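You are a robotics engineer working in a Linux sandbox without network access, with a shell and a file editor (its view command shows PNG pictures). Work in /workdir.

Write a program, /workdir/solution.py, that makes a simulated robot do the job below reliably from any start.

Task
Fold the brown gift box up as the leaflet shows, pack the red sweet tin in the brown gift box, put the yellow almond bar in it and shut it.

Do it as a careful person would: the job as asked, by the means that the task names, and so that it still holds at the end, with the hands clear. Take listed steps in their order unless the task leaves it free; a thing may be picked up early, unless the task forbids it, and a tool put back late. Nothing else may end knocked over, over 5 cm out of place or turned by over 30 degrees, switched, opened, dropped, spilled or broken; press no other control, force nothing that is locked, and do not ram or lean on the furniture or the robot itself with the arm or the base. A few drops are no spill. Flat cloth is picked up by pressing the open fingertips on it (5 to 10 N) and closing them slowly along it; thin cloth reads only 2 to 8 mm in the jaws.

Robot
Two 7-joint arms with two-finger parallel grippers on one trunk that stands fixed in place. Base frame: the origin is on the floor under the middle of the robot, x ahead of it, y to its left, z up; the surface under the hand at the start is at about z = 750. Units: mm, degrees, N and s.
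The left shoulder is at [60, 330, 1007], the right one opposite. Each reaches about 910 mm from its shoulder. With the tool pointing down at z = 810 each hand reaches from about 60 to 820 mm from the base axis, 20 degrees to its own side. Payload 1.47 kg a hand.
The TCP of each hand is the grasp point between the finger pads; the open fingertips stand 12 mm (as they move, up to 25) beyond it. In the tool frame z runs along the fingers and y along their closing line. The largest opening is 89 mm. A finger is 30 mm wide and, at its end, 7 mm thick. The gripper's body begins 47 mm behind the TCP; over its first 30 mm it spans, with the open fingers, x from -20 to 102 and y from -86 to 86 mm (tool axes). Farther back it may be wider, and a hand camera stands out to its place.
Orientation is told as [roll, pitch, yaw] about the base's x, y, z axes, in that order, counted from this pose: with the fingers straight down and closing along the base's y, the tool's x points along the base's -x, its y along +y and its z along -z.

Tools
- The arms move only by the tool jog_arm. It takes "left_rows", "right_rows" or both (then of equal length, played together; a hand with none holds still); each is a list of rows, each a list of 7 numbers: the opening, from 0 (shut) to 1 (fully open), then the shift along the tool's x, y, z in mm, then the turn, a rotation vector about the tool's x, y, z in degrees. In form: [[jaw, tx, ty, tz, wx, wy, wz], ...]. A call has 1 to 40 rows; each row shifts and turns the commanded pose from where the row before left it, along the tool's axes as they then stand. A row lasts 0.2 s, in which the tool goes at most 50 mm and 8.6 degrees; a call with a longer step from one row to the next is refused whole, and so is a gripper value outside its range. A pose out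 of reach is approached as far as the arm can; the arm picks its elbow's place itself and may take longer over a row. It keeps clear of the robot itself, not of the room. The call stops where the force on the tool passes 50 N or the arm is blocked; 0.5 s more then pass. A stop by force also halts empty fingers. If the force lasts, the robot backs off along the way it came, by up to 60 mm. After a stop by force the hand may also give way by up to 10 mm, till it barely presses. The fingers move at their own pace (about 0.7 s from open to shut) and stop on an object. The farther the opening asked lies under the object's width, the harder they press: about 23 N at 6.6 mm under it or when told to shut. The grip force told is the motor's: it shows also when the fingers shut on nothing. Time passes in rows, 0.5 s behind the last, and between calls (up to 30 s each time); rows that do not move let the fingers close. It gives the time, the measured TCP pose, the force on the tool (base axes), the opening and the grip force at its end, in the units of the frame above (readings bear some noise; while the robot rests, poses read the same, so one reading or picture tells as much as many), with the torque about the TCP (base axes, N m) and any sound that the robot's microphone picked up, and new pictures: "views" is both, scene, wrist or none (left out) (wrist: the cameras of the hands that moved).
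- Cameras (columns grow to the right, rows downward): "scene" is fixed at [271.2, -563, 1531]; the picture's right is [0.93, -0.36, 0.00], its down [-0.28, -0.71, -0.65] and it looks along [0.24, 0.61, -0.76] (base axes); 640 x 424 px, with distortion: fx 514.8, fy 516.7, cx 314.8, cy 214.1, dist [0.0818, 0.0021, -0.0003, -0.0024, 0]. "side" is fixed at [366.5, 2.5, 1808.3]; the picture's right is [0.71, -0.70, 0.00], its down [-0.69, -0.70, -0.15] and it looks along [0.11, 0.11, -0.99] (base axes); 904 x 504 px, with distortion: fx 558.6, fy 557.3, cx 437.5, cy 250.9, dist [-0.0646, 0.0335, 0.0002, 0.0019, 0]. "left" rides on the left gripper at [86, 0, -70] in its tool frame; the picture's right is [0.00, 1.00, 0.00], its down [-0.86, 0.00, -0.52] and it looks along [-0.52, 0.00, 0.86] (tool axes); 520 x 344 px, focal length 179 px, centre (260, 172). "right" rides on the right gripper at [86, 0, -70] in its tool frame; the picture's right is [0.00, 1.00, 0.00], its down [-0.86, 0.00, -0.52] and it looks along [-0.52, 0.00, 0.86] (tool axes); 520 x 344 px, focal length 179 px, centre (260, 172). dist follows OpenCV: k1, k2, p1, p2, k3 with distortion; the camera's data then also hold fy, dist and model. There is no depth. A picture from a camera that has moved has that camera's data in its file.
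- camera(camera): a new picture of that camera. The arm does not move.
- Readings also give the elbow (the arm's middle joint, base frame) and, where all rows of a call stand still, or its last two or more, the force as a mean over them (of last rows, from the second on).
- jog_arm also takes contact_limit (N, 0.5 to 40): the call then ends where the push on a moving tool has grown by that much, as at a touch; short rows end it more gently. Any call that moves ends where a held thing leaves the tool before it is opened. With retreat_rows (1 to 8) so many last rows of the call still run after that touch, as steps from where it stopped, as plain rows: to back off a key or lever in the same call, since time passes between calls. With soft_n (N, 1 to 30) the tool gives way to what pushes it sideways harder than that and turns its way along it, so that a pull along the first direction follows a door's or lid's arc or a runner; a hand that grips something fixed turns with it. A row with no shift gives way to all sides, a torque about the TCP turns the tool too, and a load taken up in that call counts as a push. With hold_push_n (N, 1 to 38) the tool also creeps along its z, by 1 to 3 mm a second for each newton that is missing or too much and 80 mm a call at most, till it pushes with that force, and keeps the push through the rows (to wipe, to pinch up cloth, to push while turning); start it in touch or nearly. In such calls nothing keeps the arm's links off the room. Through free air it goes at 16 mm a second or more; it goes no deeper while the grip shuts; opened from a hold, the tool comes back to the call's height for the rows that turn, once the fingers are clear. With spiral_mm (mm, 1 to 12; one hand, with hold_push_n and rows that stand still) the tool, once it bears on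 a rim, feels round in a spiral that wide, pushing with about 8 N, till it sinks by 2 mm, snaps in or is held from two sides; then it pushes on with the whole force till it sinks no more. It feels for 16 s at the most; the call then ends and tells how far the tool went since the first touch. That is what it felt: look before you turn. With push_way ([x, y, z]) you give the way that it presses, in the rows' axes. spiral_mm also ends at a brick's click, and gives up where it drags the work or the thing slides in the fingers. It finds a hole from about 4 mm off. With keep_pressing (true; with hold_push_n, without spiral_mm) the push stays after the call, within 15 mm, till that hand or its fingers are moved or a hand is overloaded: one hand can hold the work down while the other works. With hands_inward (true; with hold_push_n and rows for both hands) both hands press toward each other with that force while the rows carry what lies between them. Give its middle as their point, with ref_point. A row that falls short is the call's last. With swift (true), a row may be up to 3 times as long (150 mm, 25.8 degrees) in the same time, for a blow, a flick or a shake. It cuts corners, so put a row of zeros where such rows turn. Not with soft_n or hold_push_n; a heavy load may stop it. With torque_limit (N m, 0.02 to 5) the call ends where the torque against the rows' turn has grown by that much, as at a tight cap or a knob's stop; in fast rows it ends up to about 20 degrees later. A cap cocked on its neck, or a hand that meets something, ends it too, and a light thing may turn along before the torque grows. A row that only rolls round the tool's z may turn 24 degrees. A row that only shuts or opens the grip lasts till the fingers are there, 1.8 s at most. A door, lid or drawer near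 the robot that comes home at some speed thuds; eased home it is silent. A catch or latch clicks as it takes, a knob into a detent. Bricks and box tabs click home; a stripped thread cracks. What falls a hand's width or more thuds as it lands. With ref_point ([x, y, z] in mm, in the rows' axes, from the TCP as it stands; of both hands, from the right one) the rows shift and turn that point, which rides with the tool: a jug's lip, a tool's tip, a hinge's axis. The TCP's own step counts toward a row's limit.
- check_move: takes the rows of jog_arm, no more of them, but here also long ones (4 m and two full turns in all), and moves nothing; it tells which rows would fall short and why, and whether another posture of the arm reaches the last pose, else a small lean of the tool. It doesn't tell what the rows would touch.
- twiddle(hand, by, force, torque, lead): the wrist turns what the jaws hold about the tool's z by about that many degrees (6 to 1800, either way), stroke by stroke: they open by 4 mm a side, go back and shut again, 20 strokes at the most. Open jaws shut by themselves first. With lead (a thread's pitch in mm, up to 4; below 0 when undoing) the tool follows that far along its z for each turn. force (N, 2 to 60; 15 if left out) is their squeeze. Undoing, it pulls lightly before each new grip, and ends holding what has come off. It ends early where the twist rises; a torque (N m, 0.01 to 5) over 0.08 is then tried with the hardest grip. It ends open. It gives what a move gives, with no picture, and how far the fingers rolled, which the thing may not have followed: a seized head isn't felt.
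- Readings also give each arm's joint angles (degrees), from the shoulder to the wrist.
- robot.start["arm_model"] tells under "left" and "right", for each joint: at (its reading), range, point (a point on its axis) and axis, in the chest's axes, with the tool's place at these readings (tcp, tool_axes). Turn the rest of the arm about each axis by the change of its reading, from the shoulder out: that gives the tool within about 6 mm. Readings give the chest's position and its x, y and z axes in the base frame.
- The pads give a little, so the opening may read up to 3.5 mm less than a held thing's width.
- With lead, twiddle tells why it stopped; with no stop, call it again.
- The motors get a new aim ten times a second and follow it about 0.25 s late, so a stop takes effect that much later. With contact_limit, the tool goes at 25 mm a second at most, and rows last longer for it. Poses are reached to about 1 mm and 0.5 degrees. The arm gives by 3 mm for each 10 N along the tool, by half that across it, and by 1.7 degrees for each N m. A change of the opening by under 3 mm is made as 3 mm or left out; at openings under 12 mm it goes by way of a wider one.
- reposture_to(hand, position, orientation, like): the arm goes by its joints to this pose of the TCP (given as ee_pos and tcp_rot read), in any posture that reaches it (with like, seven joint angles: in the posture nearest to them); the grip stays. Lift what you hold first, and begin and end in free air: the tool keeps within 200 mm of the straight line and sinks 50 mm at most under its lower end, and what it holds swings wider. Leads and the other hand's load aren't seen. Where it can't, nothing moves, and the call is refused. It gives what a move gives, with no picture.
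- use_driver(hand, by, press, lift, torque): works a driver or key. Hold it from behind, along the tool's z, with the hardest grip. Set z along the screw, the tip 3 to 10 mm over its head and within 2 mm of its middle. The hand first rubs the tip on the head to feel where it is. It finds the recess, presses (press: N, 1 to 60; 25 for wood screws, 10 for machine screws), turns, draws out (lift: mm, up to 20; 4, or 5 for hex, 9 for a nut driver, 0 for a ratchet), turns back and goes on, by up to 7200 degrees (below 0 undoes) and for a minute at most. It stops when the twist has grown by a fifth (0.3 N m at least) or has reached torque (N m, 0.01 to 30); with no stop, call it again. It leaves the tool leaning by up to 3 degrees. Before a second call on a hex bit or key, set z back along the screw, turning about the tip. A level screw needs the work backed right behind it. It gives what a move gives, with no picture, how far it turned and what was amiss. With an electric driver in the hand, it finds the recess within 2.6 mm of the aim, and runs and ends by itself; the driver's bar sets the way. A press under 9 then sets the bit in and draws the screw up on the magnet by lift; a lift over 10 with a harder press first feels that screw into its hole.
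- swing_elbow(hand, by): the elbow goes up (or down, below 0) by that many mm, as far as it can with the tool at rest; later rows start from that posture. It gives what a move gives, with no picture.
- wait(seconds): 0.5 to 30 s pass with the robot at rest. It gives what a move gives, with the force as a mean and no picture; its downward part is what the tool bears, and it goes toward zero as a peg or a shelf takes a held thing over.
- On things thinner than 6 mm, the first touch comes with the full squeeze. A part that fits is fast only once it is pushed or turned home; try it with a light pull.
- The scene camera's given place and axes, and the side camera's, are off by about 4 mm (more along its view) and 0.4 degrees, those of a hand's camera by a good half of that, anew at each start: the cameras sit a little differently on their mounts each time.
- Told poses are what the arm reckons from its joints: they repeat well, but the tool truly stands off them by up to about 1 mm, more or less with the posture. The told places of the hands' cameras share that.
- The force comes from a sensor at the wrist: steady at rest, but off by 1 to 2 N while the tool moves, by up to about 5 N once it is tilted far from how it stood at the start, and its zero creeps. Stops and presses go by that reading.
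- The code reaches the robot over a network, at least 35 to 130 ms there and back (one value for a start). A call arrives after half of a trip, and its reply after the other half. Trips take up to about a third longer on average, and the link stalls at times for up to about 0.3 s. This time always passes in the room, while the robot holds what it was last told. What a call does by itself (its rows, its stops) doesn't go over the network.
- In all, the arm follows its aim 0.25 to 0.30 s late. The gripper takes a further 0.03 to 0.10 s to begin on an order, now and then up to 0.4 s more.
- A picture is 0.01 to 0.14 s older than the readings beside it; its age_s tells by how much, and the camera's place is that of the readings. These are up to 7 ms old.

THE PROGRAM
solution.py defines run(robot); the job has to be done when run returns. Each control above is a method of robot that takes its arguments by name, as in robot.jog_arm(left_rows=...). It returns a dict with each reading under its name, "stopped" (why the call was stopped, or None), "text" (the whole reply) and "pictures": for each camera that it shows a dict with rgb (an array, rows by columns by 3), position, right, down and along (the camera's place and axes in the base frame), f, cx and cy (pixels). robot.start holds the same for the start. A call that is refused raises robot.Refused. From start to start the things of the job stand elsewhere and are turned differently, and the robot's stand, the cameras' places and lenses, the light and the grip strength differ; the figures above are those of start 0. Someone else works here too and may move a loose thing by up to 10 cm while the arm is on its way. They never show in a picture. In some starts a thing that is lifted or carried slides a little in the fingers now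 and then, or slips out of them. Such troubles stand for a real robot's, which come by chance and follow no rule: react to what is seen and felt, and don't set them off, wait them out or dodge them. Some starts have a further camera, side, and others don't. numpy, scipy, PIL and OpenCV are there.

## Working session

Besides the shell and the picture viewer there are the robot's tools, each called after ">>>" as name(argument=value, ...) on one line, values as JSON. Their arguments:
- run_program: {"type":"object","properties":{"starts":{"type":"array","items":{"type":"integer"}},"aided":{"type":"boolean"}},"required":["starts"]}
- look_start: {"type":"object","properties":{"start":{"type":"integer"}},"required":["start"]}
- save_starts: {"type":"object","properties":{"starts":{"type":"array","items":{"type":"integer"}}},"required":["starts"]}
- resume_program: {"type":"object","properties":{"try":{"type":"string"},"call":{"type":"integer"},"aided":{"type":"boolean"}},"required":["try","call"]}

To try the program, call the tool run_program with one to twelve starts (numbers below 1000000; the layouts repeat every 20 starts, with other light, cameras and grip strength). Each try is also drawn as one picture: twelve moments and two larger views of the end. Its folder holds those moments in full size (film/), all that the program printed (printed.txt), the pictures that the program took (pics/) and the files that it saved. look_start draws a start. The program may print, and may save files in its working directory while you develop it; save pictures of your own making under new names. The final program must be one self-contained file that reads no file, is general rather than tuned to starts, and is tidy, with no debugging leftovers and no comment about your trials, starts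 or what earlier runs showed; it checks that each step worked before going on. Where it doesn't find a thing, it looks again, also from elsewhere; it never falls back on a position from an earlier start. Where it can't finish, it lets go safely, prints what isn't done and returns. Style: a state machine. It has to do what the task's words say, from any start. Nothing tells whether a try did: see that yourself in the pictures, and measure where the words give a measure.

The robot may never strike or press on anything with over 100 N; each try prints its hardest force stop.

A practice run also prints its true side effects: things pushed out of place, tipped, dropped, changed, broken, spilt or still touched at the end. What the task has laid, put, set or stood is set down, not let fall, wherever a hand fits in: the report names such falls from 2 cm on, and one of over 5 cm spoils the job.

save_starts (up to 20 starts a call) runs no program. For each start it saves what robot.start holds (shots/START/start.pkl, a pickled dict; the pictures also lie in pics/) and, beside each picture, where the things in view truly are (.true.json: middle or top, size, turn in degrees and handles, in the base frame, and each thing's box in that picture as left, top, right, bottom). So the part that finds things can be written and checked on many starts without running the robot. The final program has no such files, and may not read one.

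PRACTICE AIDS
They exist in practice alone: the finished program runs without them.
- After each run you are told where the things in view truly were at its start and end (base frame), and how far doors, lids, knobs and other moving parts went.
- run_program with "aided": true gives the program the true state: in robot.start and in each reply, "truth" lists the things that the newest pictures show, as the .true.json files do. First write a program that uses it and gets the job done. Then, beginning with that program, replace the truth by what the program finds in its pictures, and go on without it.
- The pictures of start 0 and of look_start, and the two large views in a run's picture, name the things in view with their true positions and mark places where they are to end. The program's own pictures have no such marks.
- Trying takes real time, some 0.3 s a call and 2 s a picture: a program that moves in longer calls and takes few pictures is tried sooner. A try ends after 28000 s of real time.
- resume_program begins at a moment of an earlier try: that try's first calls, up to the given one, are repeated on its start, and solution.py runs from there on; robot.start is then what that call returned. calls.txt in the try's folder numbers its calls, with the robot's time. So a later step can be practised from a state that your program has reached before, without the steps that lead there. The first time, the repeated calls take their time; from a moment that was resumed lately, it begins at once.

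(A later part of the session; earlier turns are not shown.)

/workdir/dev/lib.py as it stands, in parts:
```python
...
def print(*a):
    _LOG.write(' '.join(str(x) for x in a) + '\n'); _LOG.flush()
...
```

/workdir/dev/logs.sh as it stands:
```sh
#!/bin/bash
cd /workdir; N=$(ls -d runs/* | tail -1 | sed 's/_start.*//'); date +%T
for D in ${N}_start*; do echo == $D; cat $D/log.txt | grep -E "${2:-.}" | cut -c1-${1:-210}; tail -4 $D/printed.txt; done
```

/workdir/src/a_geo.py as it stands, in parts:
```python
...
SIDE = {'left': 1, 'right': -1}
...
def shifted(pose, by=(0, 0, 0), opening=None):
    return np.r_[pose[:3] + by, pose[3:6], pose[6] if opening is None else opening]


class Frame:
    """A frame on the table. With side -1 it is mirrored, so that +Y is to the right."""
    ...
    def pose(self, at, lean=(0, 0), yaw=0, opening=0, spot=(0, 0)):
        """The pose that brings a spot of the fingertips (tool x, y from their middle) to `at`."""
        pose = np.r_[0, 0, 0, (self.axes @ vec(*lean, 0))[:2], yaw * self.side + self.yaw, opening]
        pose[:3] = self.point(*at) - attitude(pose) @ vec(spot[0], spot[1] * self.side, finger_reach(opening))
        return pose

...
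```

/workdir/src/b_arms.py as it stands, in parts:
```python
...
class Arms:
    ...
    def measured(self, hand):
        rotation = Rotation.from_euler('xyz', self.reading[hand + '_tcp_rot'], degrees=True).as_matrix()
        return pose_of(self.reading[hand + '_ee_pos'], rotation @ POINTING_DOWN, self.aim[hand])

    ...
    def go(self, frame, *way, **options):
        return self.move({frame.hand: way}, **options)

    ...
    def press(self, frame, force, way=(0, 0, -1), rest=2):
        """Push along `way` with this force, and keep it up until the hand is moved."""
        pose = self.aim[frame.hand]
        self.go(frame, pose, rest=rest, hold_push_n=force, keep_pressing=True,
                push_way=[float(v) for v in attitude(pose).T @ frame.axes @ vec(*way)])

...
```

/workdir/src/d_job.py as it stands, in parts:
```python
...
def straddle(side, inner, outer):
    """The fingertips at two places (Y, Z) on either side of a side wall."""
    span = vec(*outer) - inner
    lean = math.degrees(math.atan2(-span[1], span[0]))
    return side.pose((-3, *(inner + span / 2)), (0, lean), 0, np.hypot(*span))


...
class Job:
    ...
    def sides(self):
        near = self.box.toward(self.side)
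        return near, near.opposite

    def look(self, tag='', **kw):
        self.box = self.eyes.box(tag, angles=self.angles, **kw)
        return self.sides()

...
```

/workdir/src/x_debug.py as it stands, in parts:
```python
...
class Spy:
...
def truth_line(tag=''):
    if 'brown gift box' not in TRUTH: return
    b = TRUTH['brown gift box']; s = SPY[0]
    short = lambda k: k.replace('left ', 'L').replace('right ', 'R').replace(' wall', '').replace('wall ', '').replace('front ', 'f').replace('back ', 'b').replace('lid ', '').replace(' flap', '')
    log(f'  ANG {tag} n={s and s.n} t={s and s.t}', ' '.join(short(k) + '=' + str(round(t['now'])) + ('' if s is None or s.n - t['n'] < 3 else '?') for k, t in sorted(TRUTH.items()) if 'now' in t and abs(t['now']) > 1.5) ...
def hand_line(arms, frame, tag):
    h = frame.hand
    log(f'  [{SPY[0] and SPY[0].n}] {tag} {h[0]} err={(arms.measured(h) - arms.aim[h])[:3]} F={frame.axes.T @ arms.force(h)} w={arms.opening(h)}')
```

```bash
cd /workdir; for n in 3 4 0; do echo == $n; sed -n '/-- 4 fold/,/-- 9/p' runs/036_start$n/log.txt | sed -e 's/ [LR]bear=90//; s/ [LR]fear=90//; s/ [LR]outer=90//' | cut -c1-150 | head -26; done; for n in 2 15; do sed -n '/-- 7 roll/,/-- 12/p' runs/036_start$n/log.txt | grep -E "dip|click|seat [lr]|seated" | cut -c1-170; done; for n in 1 8; do sed -n '/-- 10 roll/,/-- 12/p' runs/036_start$n/log.txt | grep -E "dip|click|seat [lr]|seated" | cut -c1-170; done
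```

```text
== 3
-- 4 fold_ears
  [62] grip r err=[-0.4 -0.4  1.3] F=[-0.8 -0.7  2.9] w=2.9
  ANG held n=65 t=86.4 back=93 front=90 Lbear=-39? Lwing=8? Rbear=-39 [487, -102, 751] -2.0 0
  ANG  n=67 t=91.0 back=92 front=90 Lbear=-39 Lfear=166 Lwing=8 Rbear=-39 [487, -103, 751] -2.0 0
  ANG  n=70 t=100.0 back=84 front=90 Lbear=154 Lfear=86 Lwing=22 Rbear=-39? [488, -103, 752] -2.0 0
  ANG ears n=74 t=103.5 back=83 front=90 Lbear=83 Lfear=86 Lwing=22 Rbear=-39? [487, -102, 752] -2.0 0
-- 5 change_hands
  ANG changed n=79 t=107.4 back=83? front=74 Lbear=83 Lfear=86 Lwing=22 Rbear=-39? [487, -102, 751] -2.0 0
-- 6 fold_ears
  [81] grip l err=[-0.1  0.2  0.6] F=[-0.3 -0.4  3.3] w=2.9
  ANG held n=84 t=115.8 back=83 front=90 Lbear=83 Lfear=86 Lwing=22 Rbear=-39? [487, -102, 752] -2.0 0
  ANG  n=86 t=121.1 back=83 front=90 Lbear=83 Lfear=86 Lwing=22 Rbear=-39 Rfear=166 [486, -103, 752] -2.0 0
  ANG  n=89 t=130.2 back=83 front=90 Lbear=83 Lfear=86 Lwing=22? Rbear=155 Rfear=86 [487, -102, 752] -2.0 0
  ANG ears n=93 t=132.8 back=83 front=90 Lbear=83 Lfear=86 Lwing=22? Rbear=84 Rfear=86 [487, -102, 752] -2.0 0
-- 7 roll_side
  ANG flap down n=101 t=140.4 back=83 front=80 Lbear=83 Lfear=86 Lwing=22? Rbear=84 Rfear=86 Rinner=6 Router=18 Rtop=7 [487, -102, 752] -2.0 0
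  ANG raised n=103 t=146.1 back=83 front=88 Lbear=83 Lfear=86 Lwing=22? Rinner=6 Rtop=8 [486, -101, 752] -1.0 0
  ANG dip n=108 t=151.0 back=84 front=88 Lbear=83 Lfear=86 Lwing=22? Rbear=89 Rinner=78 Router=89 Rtop=83 [485, -102, 752] -2.0 0
-- 8 seat_side
  [109] squeeze r err=[ 0.1 -3.3 -2. ] F=[ 3.2  3.6 -1.4] w=9.1
  ANG  n=109 t=152.7 back=84 front=89 Lbear=83 Lfear=86 Lwing=22? Rinner=110 Rtop=70 [484, -99, 753] -2.0 1
  [112] t=157.2  ['heard: click, click']
  [114] seat r err=[-2.2 -1.6 10.8] F=[-4.8  3.7 24.1] w=14.3
  ANG  n=114 t=160.3 back=88 front=88 Lbear=83 Lfear=86 Lwing=22? Rinner=92 Rtop=88 [485, -101, 751] -2.0 0
  ANG seated n=118 t=161.5 back=88 front=88 Lbear=83 Lfear=86 Lwing=22? Rinner=92 Rtop=88 [484, -102, 752] -2.0 0
-- 9 change_hands
== 4
-- 4 fold_ears
  [62] grip r err=[-0.3 -0.5  1.3] F=[0.  0.4 0.6] w=2.9
  ANG held n=65 t=81.4 back=93 front=90 Lbear=-39? Lfear=-7 Lwing=10? Rbear=-39 Rfear=-7 [432, -112, 752] -1.0 0
  ANG  n=67 t=86.0 back=91 front=90 Lbear=-39 Lfear=167 Lwing=10 Rbear=-39 Rfear=-7 [432, -112, 752] 0.0 0
  ANG  n=70 t=95.0 back=84 front=90 Lbear=155 Lfear=87 Lwing=32 Rbear=-39? Rfear=-7 [433, -113, 752] -1.0 0
  ANG ears n=74 t=97.7 back=83 front=90 Lbear=84 Lfear=87 Lwing=32 Rbear=-39? Rfear=-7 [432, -112, 752] -1.0 0
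-- 5 change_hands
  ANG changed n=79 t=101.0 back=83? front=79 Lbear=84 Lfear=87 Lwing=32 Rbear=-39? Rfear=-7 [432, -113, 751] -1.0 0
-- 6 fold_ears
  [81] grip l err=[-0.5 -0.6  1.3] F=[-0.7  0.7  2.9] w=2.9
  ANG held n=84 t=108.3 back=83 front=90 Lbear=84 Lfear=86 Lwing=31 Rbear=-39? Rfear=-7 [431, -111, 752] -1.0 0
  ANG  n=86 t=113.6 back=83 front=90 Lbear=84 Lfear=86 Lwing=31 Rbear=-39 Rfear=167 [431, -112, 752] -1.0 0
  ANG  n=89 t=124.0 back=83 front=90 Lbear=84 Lfear=86 Lwing=31 Rbear=155 [432, -112, 752] 0.0 0
  ANG ears n=93 t=126.6 back=83 front=90 Lbear=84 Lfear=86 Lwing=31? Rbear=86 [432, -112, 752] -1.0 0
-- 7 roll_side
  ANG flap down n=101 t=134.7 back=83 front=80 Lbear=84 Lfear=86 Lwing=31 Rbear=86 Rinner=6 Router=19 Rtop=7 [432, -112, 752] -1.0 0
  ANG raised n=103 t=139.8 back=83 front=88 Lbear=84 Lfear=86 Lwing=31 Rinner=5 Rtop=6 [431, -109, 752] -1.0 0
  ANG dip n=108 t=144.0 back=85 front=88 Lbear=84 Lfear=86 Lwing=31? Rinner=68 Router=89 Rtop=94 [432, -108, 751] -1.0 0
-- 8 seat_side
  [109] squeeze r err=[ 1.1 -3.6 -1.5] F=[ 1.   4.6 -1.3] w=9.3
  ANG  n=109 t=145.7 back=85 front=88 Lbear=84 Lfear=86 Lwing=31? Rinner=109 Rtop=72 [432, -106, 752] -1.0 0
  [111] t=149.1  ['heard: click, click']
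  [114] seat r err=[-2.7 -1.2 10.4] F=[-5.9  2.7 23. ] w=14.5
  ANG  n=114 t=153.4 back=88 front=88 Lbear=84 Lfear=86 Lwing=31? Rinner=89 Rtop=90 [431, -108, 751] -1.0 0
  ANG seated n=118 t=154.7 back=88 front=89 Lbear=84 Lfear=86 Lwing=31? Rinner=89 Rtop=90 [431, -108, 752] -1.0 0
-- 9 change_hands
== 0
-- 4 fold_ears
  [61] grip l err=[0.9 0.  1.9] F=[-2.  -0.4  4. ] w=2.7
  ANG held n=64 t=78.3 back=92 front=90 Lbear=-39 Lfear=-3 Rbear=-39? Rfear=-3 Rwing=8? [390, 60, 752] 2.0 0
  ANG  n=66 t=83.2 back=92 front=90 Lbear=-39 Lfear=-3 Rbear=-39 Rfear=166 Rwing=8 [389, 60, 752] 2.0 0
  ANG  n=69 t=92.3 back=82 front=90 Lbear=-39? Lfear=-3 Rbear=155 Rfear=86 Rwing=18 [390, 61, 752] 2.0 0
  ANG ears n=73 t=95.2 back=82 front=90 Lbear=-39? Lfear=-3 Rbear=84 Rfear=86 Rwing=18 [390, 60, 752] 2.0 0
-- 5 change_hands
  ANG changed n=78 t=98.1 back=82? front=76 Lbear=-39? Lfear=-3 Rbear=84 Rfear=86 Rwing=18 [390, 60, 751] 2.0 0
-- 6 fold_ears
  [80] grip r err=[-0.4  0.   0.4] F=[ 0.5 -0.7  0.9] w=2.7
  ANG held n=83 t=105.9 back=82 front=90 Lbear=-39? Lfear=-3 Rbear=84 Rfear=86 Rwing=18 [390, 59, 752] 2.0 0
  ANG  n=85 t=110.7 back=83 front=90 Lbear=-38 Lfear=166 Rbear=84 Rfear=86 Rwing=18 [390, 59, 752] 2.0 0
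  ANG  n=88 t=119.9 back=83 front=90 Lbear=155 Lfear=87 Rbear=84 Rfear=86 Rwing=18? [391, 59, 752] 2.0 0
  ANG ears n=92 t=123.3 back=82 front=90 Lbear=84 Lfear=86 Rbear=84 Rfear=86 Rwing=18? [391, 59, 752] 2.0 0
-- 7 roll_side
  ANG flap down n=100 t=131.4 back=83 front=80 Lbear=84 Lfear=86 Linner=6 Louter=19 Ltop=7 Rbear=84 Rfear=86 Rwing=18? [392, 58, 752] 2.0 0
  ANG raised n=102 t=137.0 back=83 front=88 Linner=6 Ltop=6 Rbear=84 Rfear=86 Rwing=18? [390, 55, 752] 2.0 0
  ANG dip n=107 t=142.1 back=84 front=88 Lbear=89 Linner=90 Louter=89 Ltop=71 Rbear=84 Rfear=86 Rwing=18? [391, 56, 752] 2.0 0
-- 8 seat_side
  [108] squeeze l err=[ 2.2  2.9 -1.9] F=[2.  3.9 0.1] w=9.3
  ANG  n=108 t=144.1 back=84 front=88 Linner=111 Ltop=69 Rbear=84 Rfear=86 Rwing=18? [390, 53, 753] 2.0 0
  [113] seat l err=[-2.2  1.3 10.4] F=[-4.7  3.2 23.1] w=14.4
  ANG  n=113 t=152.6 back=84 front=88 Lbear=91 Linner=107 Ltop=69 Rbear=84 Rfear=86 Rwing=18? [390, 55, 751] 2.0 0
  [117] seat l err=[-3.1  3.4 13.1] F=[-6.7  7.8 29.2] w=14.4
  ANG  n=117 t=158.4 back=84 front=88 Linner=107 Ltop=69 Rbear=84 Rfear=86 Rwing=18? [390, 55, 752] 2.0 0
  [121] seat l err=[-3.2  4.  15. ] F=[-6.8  9.  33.4] w=14.4
  ANG dip n=108 t=140.6 back=85 front=87 Lbear=85 Lfear=90 Linner=2? Lwing=10? Rbear=89 Rfear=90 Rinner=70 Router=89 Rtop=90 [436, -25, 752] -2.0 1
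  [114] t=150.2  ['heard: click, click']
  [114] seat r err=[-2.4 -1.9 10.5] F=[-5.2  4.4 23.3] w=14.4
  ANG seated n=118 t=151.4 back=88 front=88 Lbear=85 Lfear=90 Linner=2? Lwing=10? Rbear=90 Rfear=90 Rinner=92 Router=90 Rtop=87 [436, -25, 752] -2.0 0
  ANG dip n=139 t=177.1 back=88 front=90 Lbear=90 Lfear=90 Linner=60 Lwing=9 Louter=90 Ltop=99 Rbear=90? Rfear=90 Rinner=92 Router=90 Rtop=87 [435, -27, 752] -2.0 0
  [142] t=182.0  ['heard: click, click']
  [145] seat l err=[-1.8  2.2 10.6] F=[-4.2  4.7 23.6] w=14.4
  ANG seated n=149 t=187.5 back=89? front=90 Lbear=90 Lfear=90 Linner=88 Lwing=9 Louter=90 Ltop=91 Rbear=90 Rfear=90 Rinner=92 Router=90 Rtop=87 [434, -27, 752] -2.0 0
  ANG dip n=108 t=144.5 back=86 front=88 Lbear=85 Lfear=86 Lwing=10? Rbear=90 Rfear=90 Rinner=61 Router=90 Rtop=99 [490, -17, 752] 1.0 0
  [111] t=149.3  ['heard: click, click']
  [114] seat r err=[-2.1 -1.1 10.3] F=[-4.6  2.4 22.8] w=14.5
  ANG seated n=118 t=155.1 back=88 front=88 Lbear=85 Lfear=86 Lwing=10? Rbear=90 Rfear=90 Rinner=88 Router=90 Rtop=91 [489, -17, 752] 1.0 0
  ANG dip n=139 t=180.4 back=88 front=90 Lbear=90 Lfear=90 Linner=59 Lwing=10 Louter=90 Ltop=99 Rbear=90? Rfear=90 Rinner=88 Router=90 Rtop=91 [486, -18, 752] 1.0 0
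  [142] t=185.1  ['heard: click, click']
  [145] seat l err=[-2.3  1.9 10.7] F=[-5.   4.4 23.7] w=14.5
  ANG seated n=149 t=190.1 back=89? front=90 Lbear=90 Lfear=90 Linner=89 Lwing=10 Louter=90 Ltop=91 Rbear=90 Rfear=90 Rinner=88 Router=90 Rtop=91 [486, -19, 752] 1.0 0
  ANG dip n=146 t=177.8 back=88 front=90 Lbear=90? Lfear=90 Linner=94 Louter=90 Ltop=86 Rbear=90 Rfear=90 Rinner=60 Rwing=8 Router=90 Rtop=99 [448, 20, 752] 1.0 0
  [150] t=184.4  ['heard: click, click']
  [153] seat r err=[-1.8 -1.7 10.5] F=[-4.2  3.7 23.4] w=13.6
  ANG seated n=157 t=189.9 back=89? front=90 Lbear=90 Lfear=90 Linner=94 Louter=90 Ltop=86 Rbear=90 Rfear=90 Rinner=88 Rwing=8 Router=90 Rtop=91 [447, 19, 752] 1.0 0
  ANG dip n=142 t=179.2 back=88 front=90 Lbear=90? Lfear=90 Linner=96 Louter=90 Ltop=84 Rbear=90 Rfear=90 Rinner=59 Rwing=10 Router=90 Rtop=99 [488, 113, 752] 1.0 0
  [145] t=184.0  ['heard: click, click']
  [148] seat r err=[-2.1 -3.2 10.6] F=[-4.8  7.1 23.5] w=13.6
  ANG seated n=152 t=189.4 back=89? front=90 Lbear=90 Lfear=90 Linner=96 Louter=90 Ltop=84 Rbear=90 Rfear=90 Rinner=89 Rwing=10 Router=90 Rtop=91 [488, 113, 752] 1.0 0
```

```bash
cd /workdir; cat > dev/jl.py <<'E'
import sys,re,glob,numpy as np
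R=np.array([[-175,175],[-116,118],[-175,175],[-3,181],[-175,175],[-95,178],[-175,175]])
for d in sorted(glob.glob(f'/workdir/runs/{sys.argv[1]}_start*')):
    out=[]
    for h in (0,1):
        rows=[]
        for l in open(d+'/joints.txt'):
            b=re.findall(r'\[([^\]]*)\]',l); rows.append((int(l.split()[0]),np.array(b[2*h].split(),float)))
        J=np.array([r[1] for r in rows]); n=np.array([r[0] for r in rows])
        m=np.minimum(J-R[:,0],R[:,1]-J)
        near=[f'j{k+1}={J[m[:,k].argmin(),k]:.0f}@{n[m[:,k].argmin()]}' for k in range(7) if m[:,k].min()<12]
        neg=n[J[:,5]<0]
        out.append('LR'[h]+' '+' '.join(near)+' flip:'+','.join(map(str,neg[np.r_[True,np.diff(neg)>8]] if len(neg) else []))+f'({len(neg)})')
    print(d[-8:],' | '.join(out))
E
python3 dev/jl.py 036; awk '{print $1,$2,$3,$0}' runs/036_start6/joints.txt | sed -n '28,62p' | sed 's/ L .* R / R /' | cut -d' ' -f1,6- | cut -c1-90; grep -n "^--" -A1 runs/036_start6/log.txt | cut -c1-60
```

```text
6_start0 L j4=172@199 j7=-168@79 flip:(0) | R j1=165@150 j4=175@65 j7=-176@60 flip:66(2)
6_start1 L j7=-176@9 flip:88(1) | R j7=-175@60 flip:69(1)
_start15 L j1=171@188 j7=-175@61 flip:70(1) | R j7=-176@4 flip:89(1)
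6_start2 L j7=-176@8 flip:69(1) | R j1=164@17 flip:(0)
6_start3 L j1=175@195 j7=-175@61 flip:70(1) | R j7=-175@5 flip:(0)
6_start4 L j1=175@201 j4=170@61 j7=-176@61 flip:67(3) | R j7=-173@228 flip:(0)
6_start5 L j4=181@197 j7=-169@80 flip:(0) | R j1=172@70 j4=177@61 j7=-177@66 flip:66(4)
6_start6 L j7=-176@9 flip:(0) | R j1=172@79 j3=-174@79 j4=172@23 j5=-167@79 j7=-176@10 flip:69(5)
6_start7 L j7=-175@60 flip:69(1) | R j1=165@18 j7=-175@223 flip:(0)
6_start8 L j7=-175@4 flip:(0) | R j1=175@204 j7=-176@60 flip:69(1)
40 t=48.2 R [  29   41  -35  109   88   88 -145] [ 572. -134.  823.]
41 t=49.1 R [  29   41  -35  109   88   88 -145] [ 572. -134.  823.]
42 t=50.5 R [  29   41  -35  109   88   88 -145] [ 572. -135.  823.]
46 t=54.4 R [ 60  26 -38 116  47  64 -98] [447. -49. 819.]
47 t=55.8 R [ 72  22 -42 123  40  52 -89] [428. -46. 810.]
48 t=57.3 R [ 71  22 -41 124  41  52 -90] [427. -46. 805.]
49 t=58.8 R [ 71  22 -41 124  41  51 -90] [426. -46. 802.]
50 t=60.2 R [ 71  22 -41 124  41  51 -90] [424. -46. 800.]
51 t=61.7 R [ 71  23 -40 124  42  51 -90] [423. -46. 796.]
52 t=63.1 R [ 71  23 -40 125  42  50 -90] [421. -46. 792.]
53 t=64.7 R [ 71  23 -40 125  42  50 -90] [421. -46. 792.]
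54 t=66.6 R [ 61  25 -38 118  46  62 -97] [437. -53. 812.]
55 t=68.6 R [  25   29  -42  121   74   94 -149] [ 508. -227.  868.]
56 t=69.8 R [  25   29  -42  121   74   94 -149] [ 508. -228.  868.]
60 t=75.5 R [  45  -72  -87  168  -33   56 -172] [ 289. -259.  850.]
61 t=77.2 R [  45  -72  -87  168  -33   56 -172] [ 289. -259.  850.]
65 t=79.2 R [  58  -74 -103  170  -54   45 -160] [ 288. -208.  810.]
66 t=82.7 R [ 111  -69 -114  153  -72   15 -125] [355. -73. 788.]
67 t=84.3 R [  94  -73 -112  157  -65   25 -140] [ 351. -132.  786.]
68 t=87.0 R [ 111  -83 -104  119  -46   46 -156] [ 550. -179.  795.]
69 t=93.2 R [ 152  -37 -144  150  -55  -31 -116] [424. -68. 784.]
70 t=95.9 R [ 145  -43 -152  112 -142  -48  -44] [ 448. -201.  811.]
74 t=97.1 R [ 145  -43 -152  112 -142  -48  -44] [ 448. -201.  810.]
75 t=98.6 R [ 145  -43 -152  112 -142  -48  -44] [ 447. -201.  810.]
79 t=103.2 R [ 172   -2 -174  122 -167  -58  175] [ 372. -288.  936.]
1:-- 0 get_ready
2-  ANG start n=3 t=0.0  [464, 4, 751] 9.0 0
3:-- 1 pull_to_edge
4-  ANG hover n=7 t=2.2  [464, 4, 751] 9.0 0
--
6:-- 2 raise_front
7-  [20] front r err=[-1.2  1.3  1.8] F=[-6.   0.8  6.5] w=0
--
11:-- 3 raise_back
12-  ANG half back n=45 t=50.5 back=35 front=76? Lfear=-4 Rf
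--
19:-- 4 fold_ears
20-  [61] grip l err=[1.2 0.  1.8] F=[-1.  -0.2  3.7] w=2.8
--
25:-- 5 change_hands
26-  ANG changed n=78 t=98.6 back=82? front=76 Lbear=-40? Lf
27:-- 6 fold_ears
28-  [79] t=103.2  ['right hand out of reach, approached as 
```

```bash
cd /workdir/src
cat > t1.py <<'E'
def run(robot):
    job = Job(Spy(robot)); job.side = 1; arms = job.arms
    for h, (yaw, opening) in {'left': (0, 0), 'right': (270, 0)}.items():
        arms.aim[h][5] = yaw * SIDE[h]; arms.aim[h][6] = opening; arms.aim[h] = arms.measured(h)
    job.box = Frame(392, 58, 2); near, far = job.sides()
    def roll(*places, **options):
        arms.go(near, *[straddle(near, p[:2], p[2:]) for p in places], **options)
    for p in ((84, 112, 84.1, 111.9), (80, 111, 95, 98), (77, 110, 108, 84), (74, 108, 118, 71), (65, 101, 112, 66), (59, 93, 108, 61), (55, 83, 104, 57), (54, 72, 101, 52), (54, 64, 100, 48), (53, 54, 100, 43), (53, 45, 100, 38),
             (56, 35, 100, 31), (62, 25, 100, 25), (67, 19, 100, 19), (72, 15, 100, 15)) if SLOW else ():
        roll(p); hand_line(arms, near, str(p)); truth_line()
    if not SLOW:
        roll((84, 112, 84.1, 111.9), (80, 111, 95, 98), (77, 110, 108, 84), (74, 108, 118, 71), (65, 101, 112, 66), (59, 93, 108, 61))
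        roll((55, 83, 104, 57), (54, 72, 101, 52), (54, 64, 100, 48), (53, 54, 100, 43), (53, 45, 100, 38),
             (56, 35, 100, 31), (62, 25, 100, 25), (67, 19, 100, 19), (72, 15, 100, 15))
    near, far = job.look('dip', cams=('scene',))
    def astride(z, opening, x=-3, lean=0):
        return near.pose((x, 94.5, z), (-lean, 0), 0, opening)
    def say(t): hand_line(arms, near, t); truth_line()
    for height in (19, 21, 23):
        gap = max(10, arms.opening(near.hand) - 8)
        arms.go(near, shifted(straddle(near, (99.2 - gap, height), (99.2, height)), opening=0), rest=3); say('squeeze')
        if arms.opening(near.hand) < 12: break
    arms.go(near, astride(20, 14), astride(20, 14), astride(28, 14, 20, 33))
    arms.press(near, 8); say('touch')
    for force in (26, 30, 34):
        arms.go(near, shifted(arms.aim[near.hand], opening=0), rest=1); say('closed')
        if arms.clicks >= 2: break
        arms.press(near, force, rest=4); say('pressed')
        if arms.clicks >= 2: break
        arms.go(near, shifted(arms.aim[near.hand], opening=14)); say('opened')
        if arms.clicks >= 2: break
    arms.go(near, shifted(arms.aim[near.hand], opening=14))
    arms.go(near, astride(40, 24, 10, 25), astride(90, 24, -10, 15))
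    job.look('seated', cams=('scene',))
SLOW = False
E
cat > tv.sh <<'E'
#!/bin/bash
cd /workdir/src && cat a_geo.py b_arms.py x_debug.py c_truth.py d_job.py ${2:-t1.py} > ../solution.py && echo "$1" >> ../solution.py && python3 -m py_compile ../solution.py && echo built
E
chmod +x tv.sh; ./tv.sh; sed -n '100,103p' ../runs/036_start0/calls.txt
```

```text
built
100 131.9 s camera
101 135.9 s jog_arm
102 137.0 s jog_arm
103 138.9 s jog_arm
```

>>> resume_program(try="036_start0", call=102, aided=true)

```text
start 0: the program ran to its end; ended at 154 s after 12 calls; force stops 0; side effects: gift box front is still touched; picture: runs/037_start0/film.png
truly, at the start (base frame, mm): brown gift box middle [467.0, 54.0, 751.0], turned -83.0 degrees; red sweet tin middle [487.0, 353.0, 760.0], turned -94.0 degrees; brown gift box inside top [471.0, 54.0, 753.0], turned -83.0 degrees; yellow almond bar middle [494.0, -253.0, 759.0], turned -91.0 degrees; brown gift box left inner wall middle [442.0, 251.0, 751.0], turned to 0.0 degrees (shut 90.0, open 0.0); brown gift box left wall top middle [447.0, 217.0, 751.0], turned to 0.0 degrees (shut 90.0, open 0.0); brown gift box left outer wall middle [451.0, 183.0, 751.0], turned to 0.0 degrees (shut 90.0, open 0.0); brown gift box left front ear middle [358.0, 165.0, 751.0], turned to -0.0 degrees (shut 90.0, open 0.0); brown gift box left back ear middle [545.0, 188.0, 751.0], turned to 0.0 degrees (shut 90.0, open 0.0); brown gift box right front ear middle [388.0, -80.0, 751.0], turned to -0.0 degrees (shut 90.0, open 0.0); brown gift box front wall middle [372.0, 42.0, 751.0], turned to 0.0 degrees (shut 90.0, open 0.0); brown gift box right outer wall middle [482.0, -75.0, 751.0], turned to 0.0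 degrees (shut 90.0, open 0.0); brown gift box right wall top middle [487.0, -110.0, 751.0], turned to 0.0 degrees (shut 90.0, open 0.0); brown gift box right inner wall middle [491.0, -144.0, 751.0], turned to 0.0 degrees (shut 90.0, open 0.0); brown gift box back wall middle [562.0, 65.0, 751.0], turned to -0.0 degrees (shut 90.0, open 0.0); brown gift box left lid wing middle [643.0, 187.0, 751.0], turned to 0.0 degrees (shut 90.0, open 0.0)
truly, at the end (base frame, mm): brown gift box middle [390.0, 55.0, 752.0], turned -88.0 degrees; red sweet tin middle [487.0, 353.0, 760.0], turned -94.0 degrees; brown gift box inside top [394.0, 55.0, 753.0], turned -88.0 degrees; yellow almond bar middle [494.0, -253.0, 759.0], turned -91.0 degrees; brown gift box front wall middle [326.0, 53.0, 783.0], turned to 88.1 degrees (shut 90.0, open 0.0); brown gift box left wall top middle [387.0, 150.0, 815.0], turned to 82.2 degrees (shut 90.0, open 0.0); brown gift box right front ear middle [358.0, -43.0, 783.0], turned to 86.2 degrees (shut 90.0, open 0.0); brown gift box left inner wall middle [387.0, 146.0, 785.0], turned to 97.1 degrees (shut 90.0, open 0.0); brown gift box left front ear middle [351.0, 149.0, 783.0], turned to 89.6 degrees (shut 90.0, open 0.0); brown gift box left outer wall middle [387.0, 154.0, 783.0], turned to 89.6 degrees (shut 90.0, open 0.0); brown gift box left lid wing middle [456.0, 168.0, 878.0], turned to 0.2 degrees (shut 90.0, open 0.0); brown gift box left back ear middle [423.0, 152.0, 783.0], turned to 89.6 degrees (shut 90.0, open 0.0); brown gift box right back ear middle [431.0, -41.0, 783.0], turned to 84.1 degrees (shut 90.0, open 0.0); brown gift box right outer wall middle [395.0, -75.0, 752.0], turned to 0.6 degrees (shut 90.0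, open 0.0); brown gift box lid middle [460.0, 58.0, 877.0], turned to -0.6 degrees (shut 90.0, open 0.0); brown gift box back wall middle [456.0, 58.0, 783.0], turned to 87.8 degrees (shut 90.0, open 0.0)
truly, parts that move: brown gift box left inner wall turns from 90 (shut) to 0 (open) degrees: 0 at the start, 0 to 113.9 on the way, 97.1 at the end; brown gift box left wall top turns from 90 (shut) to 0 (open) degrees: 0 at the start, -0.3 to 82.2 on the way, 82.2 at the end; brown gift box left outer wall turns from 90 (shut) to 0 (open) degrees: 0 at the start, 0 to 90.4 on the way, 89.6 at the end; brown gift box left front ear turns from 90 (shut) to 0 (open) degrees: -0 at the start, -16.1 to 166.1 on the way, 89.6 at the end; brown gift box left back ear turns from 90 (shut) to 0 (open) degrees: 0 at the start, -78.3 to 154.7 on the way, 89.6 at the end; brown gift box right front ear turns from 90 (shut) to 0 (open) degrees: -0 at the start, -16.1 to 165.7 on the way, 86.2 at the end; brown gift box front wall turns from 90 (shut) to 0 (open) degrees: 0 at the start, 0 to 142.5 on the way, 88.1 at the end; brown gift box right outer wall turns from 90 (shut) to 0 (open) degrees: 0 at the start, 0 to 6.8 on the way, 0.6 at the end
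```

```bash
cd /workdir; dev/logs.sh 150 | sed -e 's/ Rbear.*Rwing=[0-9?]*//'
```

```text
00:33:32
== runs/037_start0
  ANG dip n=3 t=142.7 back=84 front=88 Lbear=89 Lfear=90 Linner=94 Louter=89 Ltop=69 Rbear=84 Rfear=86 [390, 56, 752] 2.0 0
  [4] squeeze l err=[ 1.1  3.8 -2.6] F=[2.8 3.5 0.4] w=9.3
  ANG  n=4 t=144.4 back=84 front=89 Lbear=90 Lfear=90 Linner=111 Louter=90 Ltop=69 Rbear=84 Rfear=86 [390, 54, 753] 2.0 1
  [6] touch l err=[-0.9 -0.7  1.3] F=[-2.  -1.4  2.9] w=14.4
  ANG  n=6 t=147.7 back=84 front=88 Lbear=90 Lfear=90 Linner=113 Louter=90 Ltop=65 Rbear=84 Rfear=86 [391, 55, 752] 2.0 0
  [7] closed l err=[-0.6 -1.1  0.5] F=[-3.1 -1.2  6.5] w=9.6
  ANG  n=7 t=149.0 back=84 front=88 Lbear=90 Lfear=90 Linner=112 Louter=90 Ltop=68 Rbear=84 Rfear=86 [391, 55, 752] 2.0 0
  [8] pressed l err=[-2.8  2.5 12.6] F=[-6.1  5.7 28.1] w=9.3
  ANG  n=8 t=150.7 back=84 front=88 Lbear=90 Lfear=90 Linner=111 Louter=90 Ltop=69 Rbear=84 Rfear=86 [391, 55, 752] 2.0 0
  [9] t=151.8  ['heard: click, click']
  [9] opened l err=[-3.2  1.7 10.2] F=[-5.1  1.2 20.2] w=14.4
  ANG  n=9 t=151.8 back=84 front=88 Lbear=90 Lfear=90 Linner=100 Louter=90 Ltop=80 Rbear=84 Rfear=86 [391, 55, 752] 2.0 0
  ANG seated n=12 t=154.1 back=88 front=88 Lbear=90 Lfear=90 Linner=97 Louter=90 Ltop=82 Rbear=84 Rfear=86 [390, 55, 752] 2.0 0
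```

```bash
cd /workdir/src; ./tv.sh "SLOW=True"
```

```text
built
```

>>> resume_program(try="036_start0", call=102, aided=true)

```text
start 0: the program ran to its end; ended at 163 s after 23 calls; force stops 0; side effects: gift box front is still touched; picture: runs/038_start0/film.png
truly, at the start (base frame, mm): brown gift box middle [467.0, 54.0, 751.0], turned -83.0 degrees; red sweet tin middle [487.0, 353.0, 760.0], turned -94.0 degrees; brown gift box inside top [471.0, 54.0, 753.0], turned -83.0 degrees; yellow almond bar middle [494.0, -253.0, 759.0], turned -91.0 degrees; brown gift box left inner wall middle [442.0, 251.0, 751.0], turned to 0.0 degrees (shut 90.0, open 0.0); brown gift box left wall top middle [447.0, 217.0, 751.0], turned to 0.0 degrees (shut 90.0, open 0.0); brown gift box left outer wall middle [451.0, 183.0, 751.0], turned to 0.0 degrees (shut 90.0, open 0.0); brown gift box left front ear middle [358.0, 165.0, 751.0], turned to -0.0 degrees (shut 90.0, open 0.0); brown gift box left back ear middle [545.0, 188.0, 751.0], turned to 0.0 degrees (shut 90.0, open 0.0); brown gift box right front ear middle [388.0, -80.0, 751.0], turned to -0.0 degrees (shut 90.0, open 0.0); brown gift box front wall middle [372.0, 42.0, 751.0], turned to 0.0 degrees (shut 90.0, open 0.0); brown gift box right outer wall middle [482.0, -75.0, 751.0], turned to 0.0 degrees (shut 90.0, open 0.0); brown gift box right wall top middle [487.0, -110.0, 751.0], turned to 0.0 degrees (shut 90.0, open 0.0); brown gift box right inner wall middle [491.0, -144.0, 751.0], turned to 0.0 degrees (shut 90.0, open 0.0); brown gift box back wall middle [562.0, 65.0, 751.0], turned to -0.0 degrees (shut 90.0, open 0.0); brown gift box left lid wing middle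 [643.0, 187.0, 751.0], turned to 0.0 degrees (shut 90.0, open 0.0)
truly, at the end (base frame, mm): brown gift box middle [390.0, 55.0, 752.0], turned -88.0 degrees; red sweet tin middle [487.0, 353.0, 760.0], turned -94.0 degrees; brown gift box inside top [394.0, 55.0, 753.0], turned -88.0 degrees; yellow almond bar middle [494.0, -253.0, 759.0], turned -91.0 degrees; brown gift box front wall middle [326.0, 52.0, 783.0], turned to 88.2 degrees (shut 90.0, open 0.0); brown gift box left wall top middle [387.0, 150.0, 815.0], turned to 82.2 degrees (shut 90.0, open 0.0); brown gift box right front ear middle [358.0, -43.0, 783.0], turned to 86.2 degrees (shut 90.0, open 0.0); brown gift box left inner wall middle [387.0, 146.0, 784.0], turned to 97.1 degrees (shut 90.0, open 0.0); brown gift box left outer wall middle [387.0, 153.0, 783.0], turned to 89.6 degrees (shut 90.0, open 0.0); brown gift box left front ear middle [350.0, 148.0, 783.0], turned to 89.6 degrees (shut 90.0, open 0.0); brown gift box left lid wing middle [455.0, 168.0, 878.0], turned to 0.2 degrees (shut 90.0, open 0.0); brown gift box left back ear middle [423.0, 151.0, 783.0], turned to 89.6 degrees (shut 90.0, open 0.0); brown gift box right back ear middle [431.0, -41.0, 783.0], turned to 84.1 degrees (shut 90.0, open 0.0); brown gift box right outer wall middle [396.0, -75.0, 752.0], turned to 0.6 degrees (shut 90.0, open 0.0); brown gift box lid middle [459.0, 58.0, 877.0], turned to -0.6 degrees (shut 90.0, open 0.0); brown gift box back wall middle [455.0, 57.0, 783.0], turned to 88.1 degrees (shut 90.0, open 0.0)
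truly, parts that move: brown gift box left inner wall turns from 90 (shut) to 0 (open) degrees: 0 at the start, 0 to 110.4 on the way, 97.1 at the end; brown gift box left wall top turns from 90 (shut) to 0 (open) degrees: 0 at the start, 0 to 98.7 on the way, 82.2 at the end; brown gift box left outer wall turns from 90 (shut) to 0 (open) degrees: 0 at the start, 0 to 90.4 on the way, 89.6 at the end; brown gift box left front ear turns from 90 (shut) to 0 (open) degrees: -0 at the start, -0 to 90.1 on the way, 89.6 at the end; brown gift box left back ear turns from 90 (shut) to 0 (open) degrees: 0 at the start, 0 to 90.2 on the way, 89.6 at the end; brown gift box right front ear turns from 90 (shut) to 0 (open) degrees: -0 at the start, -0 to 86.2 on the way, 86.2 at the end; brown gift box front wall turns from 90 (shut) to 0 (open) degrees: 0 at the start, 0 to 88.7 on the way, 88.2 at the end; brown gift box right outer wall turns from 90 (shut) to 0 (open) degrees: 0 at the start, 0 to 0.7 on the way, 0.6 at the end
```

```bash
cd /workdir; dev/logs.sh 170 | sed -e 's/ Rbear.*Rwing=[0-9?]*//; s/ Rbear=84 Rfear=86//; s/err=\[[^]]*\]//; s/ANG.*front=/ f/; s/L.ear=90 //g' | paste - - | cut -c1-170 | head -18
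```

```text
00:37:31	== runs/038_start0
  [1] (84, 112, 84.1, 111.9) l  F=[-3.1  3.   2. ] w=0.0	   f88 Linner=8 Louter=90 Ltop=9 [391, 54, 752] 2.0 0
  [2] (80, 111, 95, 98) l  F=[-3.3  2.7  3.1] w=20.1	   f88 Linner=10 Louter=90 Ltop=12 [391, 54, 752] 2.0 0
  [3] (77, 110, 108, 84) l  F=[-1.6  2.9  3.8] w=40.8	   f88 Linner=12 Louter=90 Ltop=13 [391, 54, 752] 2.0 0
  [4] (74, 108, 118, 71) l  F=[-2.3  3.1  2.7] w=57.9	   f88 Linner=13 Louter=90 Ltop=16 [391, 54, 752] 2.0 0
  [5] (65, 101, 112, 66) l  F=[-2.2  2.1  3.8] w=58.5	   f88 Linner=14 Louter=90 Ltop=29 [391, 54, 752] 2.0 0
  [6] (59, 93, 108, 61) l  F=[-2.   2.1  3.6] w=57.9	   f88 Linner=13 Louter=90 Ltop=42 [391, 54, 752] 2.0 0
  [7] (55, 83, 104, 57) l  F=[-1.1  1.5  3.6] w=55.5	   f88 Linner=13 Louter=90 Ltop=55 [391, 55, 752] 2.0 0
  [8] (54, 72, 101, 52) l  F=[-0.9  0.5  3.8] w=51.3	   f88 Linner=18 Louter=90 Ltop=66 [391, 55, 752] 2.0 0
  [9] (54, 64, 100, 48) l  F=[-1.1 -0.5  4. ] w=48.3	   f88 Linner=20 Louter=90 Ltop=75 [391, 55, 752] 2.0 0
  [10] (53, 54, 100, 43) l  F=[-1.4  0.7  4.1] w=48.3	   f88 Linner=22 Louter=90 Ltop=86 [391, 55, 752] 2.0 0
  [11] (53, 45, 100, 38) l  F=[-0.7  0.2  3.8] w=48.3	   f88 Linner=28 Louter=90 Ltop=91 [391, 55, 752] 2.0 0
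  [12] (56, 35, 100, 31) l  F=[-0.1 -0.8  2.1] w=44.7	   f88 Linner=39 Louter=90 Ltop=94 [391, 55, 752] 2.0 0
  [13] (62, 25, 100, 25) l  F=[-0.7 -1.7  1.5] w=38.1	   f88 Linner=49 Louter=90 Ltop=98 [391, 55, 752] 2.0 0
  [14] (67, 19, 100, 19) l  F=[ 0.  -1.5  2.3] w=33.3	   f88 Linner=56 Louter=90 Ltop=99 [390, 56, 752] 3.0 0
  [15] (72, 15, 100, 15) l  F=[ 0.2 -2.8  2.7] w=29.1	   f88 Linner=61 Louter=90 Ltop=99 [390, 56, 752] 3.0 0
   f88 Linner=61 Louter=90 Ltop=99 [390, 56, 752] 3.0 0	  [17] squeeze l  F=[2.4 6.5 1.4] w=9.6
   f89 Linner=110 Louter=90 Ltop=70 [389, 53, 752] 3.0 0	  [18] t=157.8  ['heard: click, click']
```

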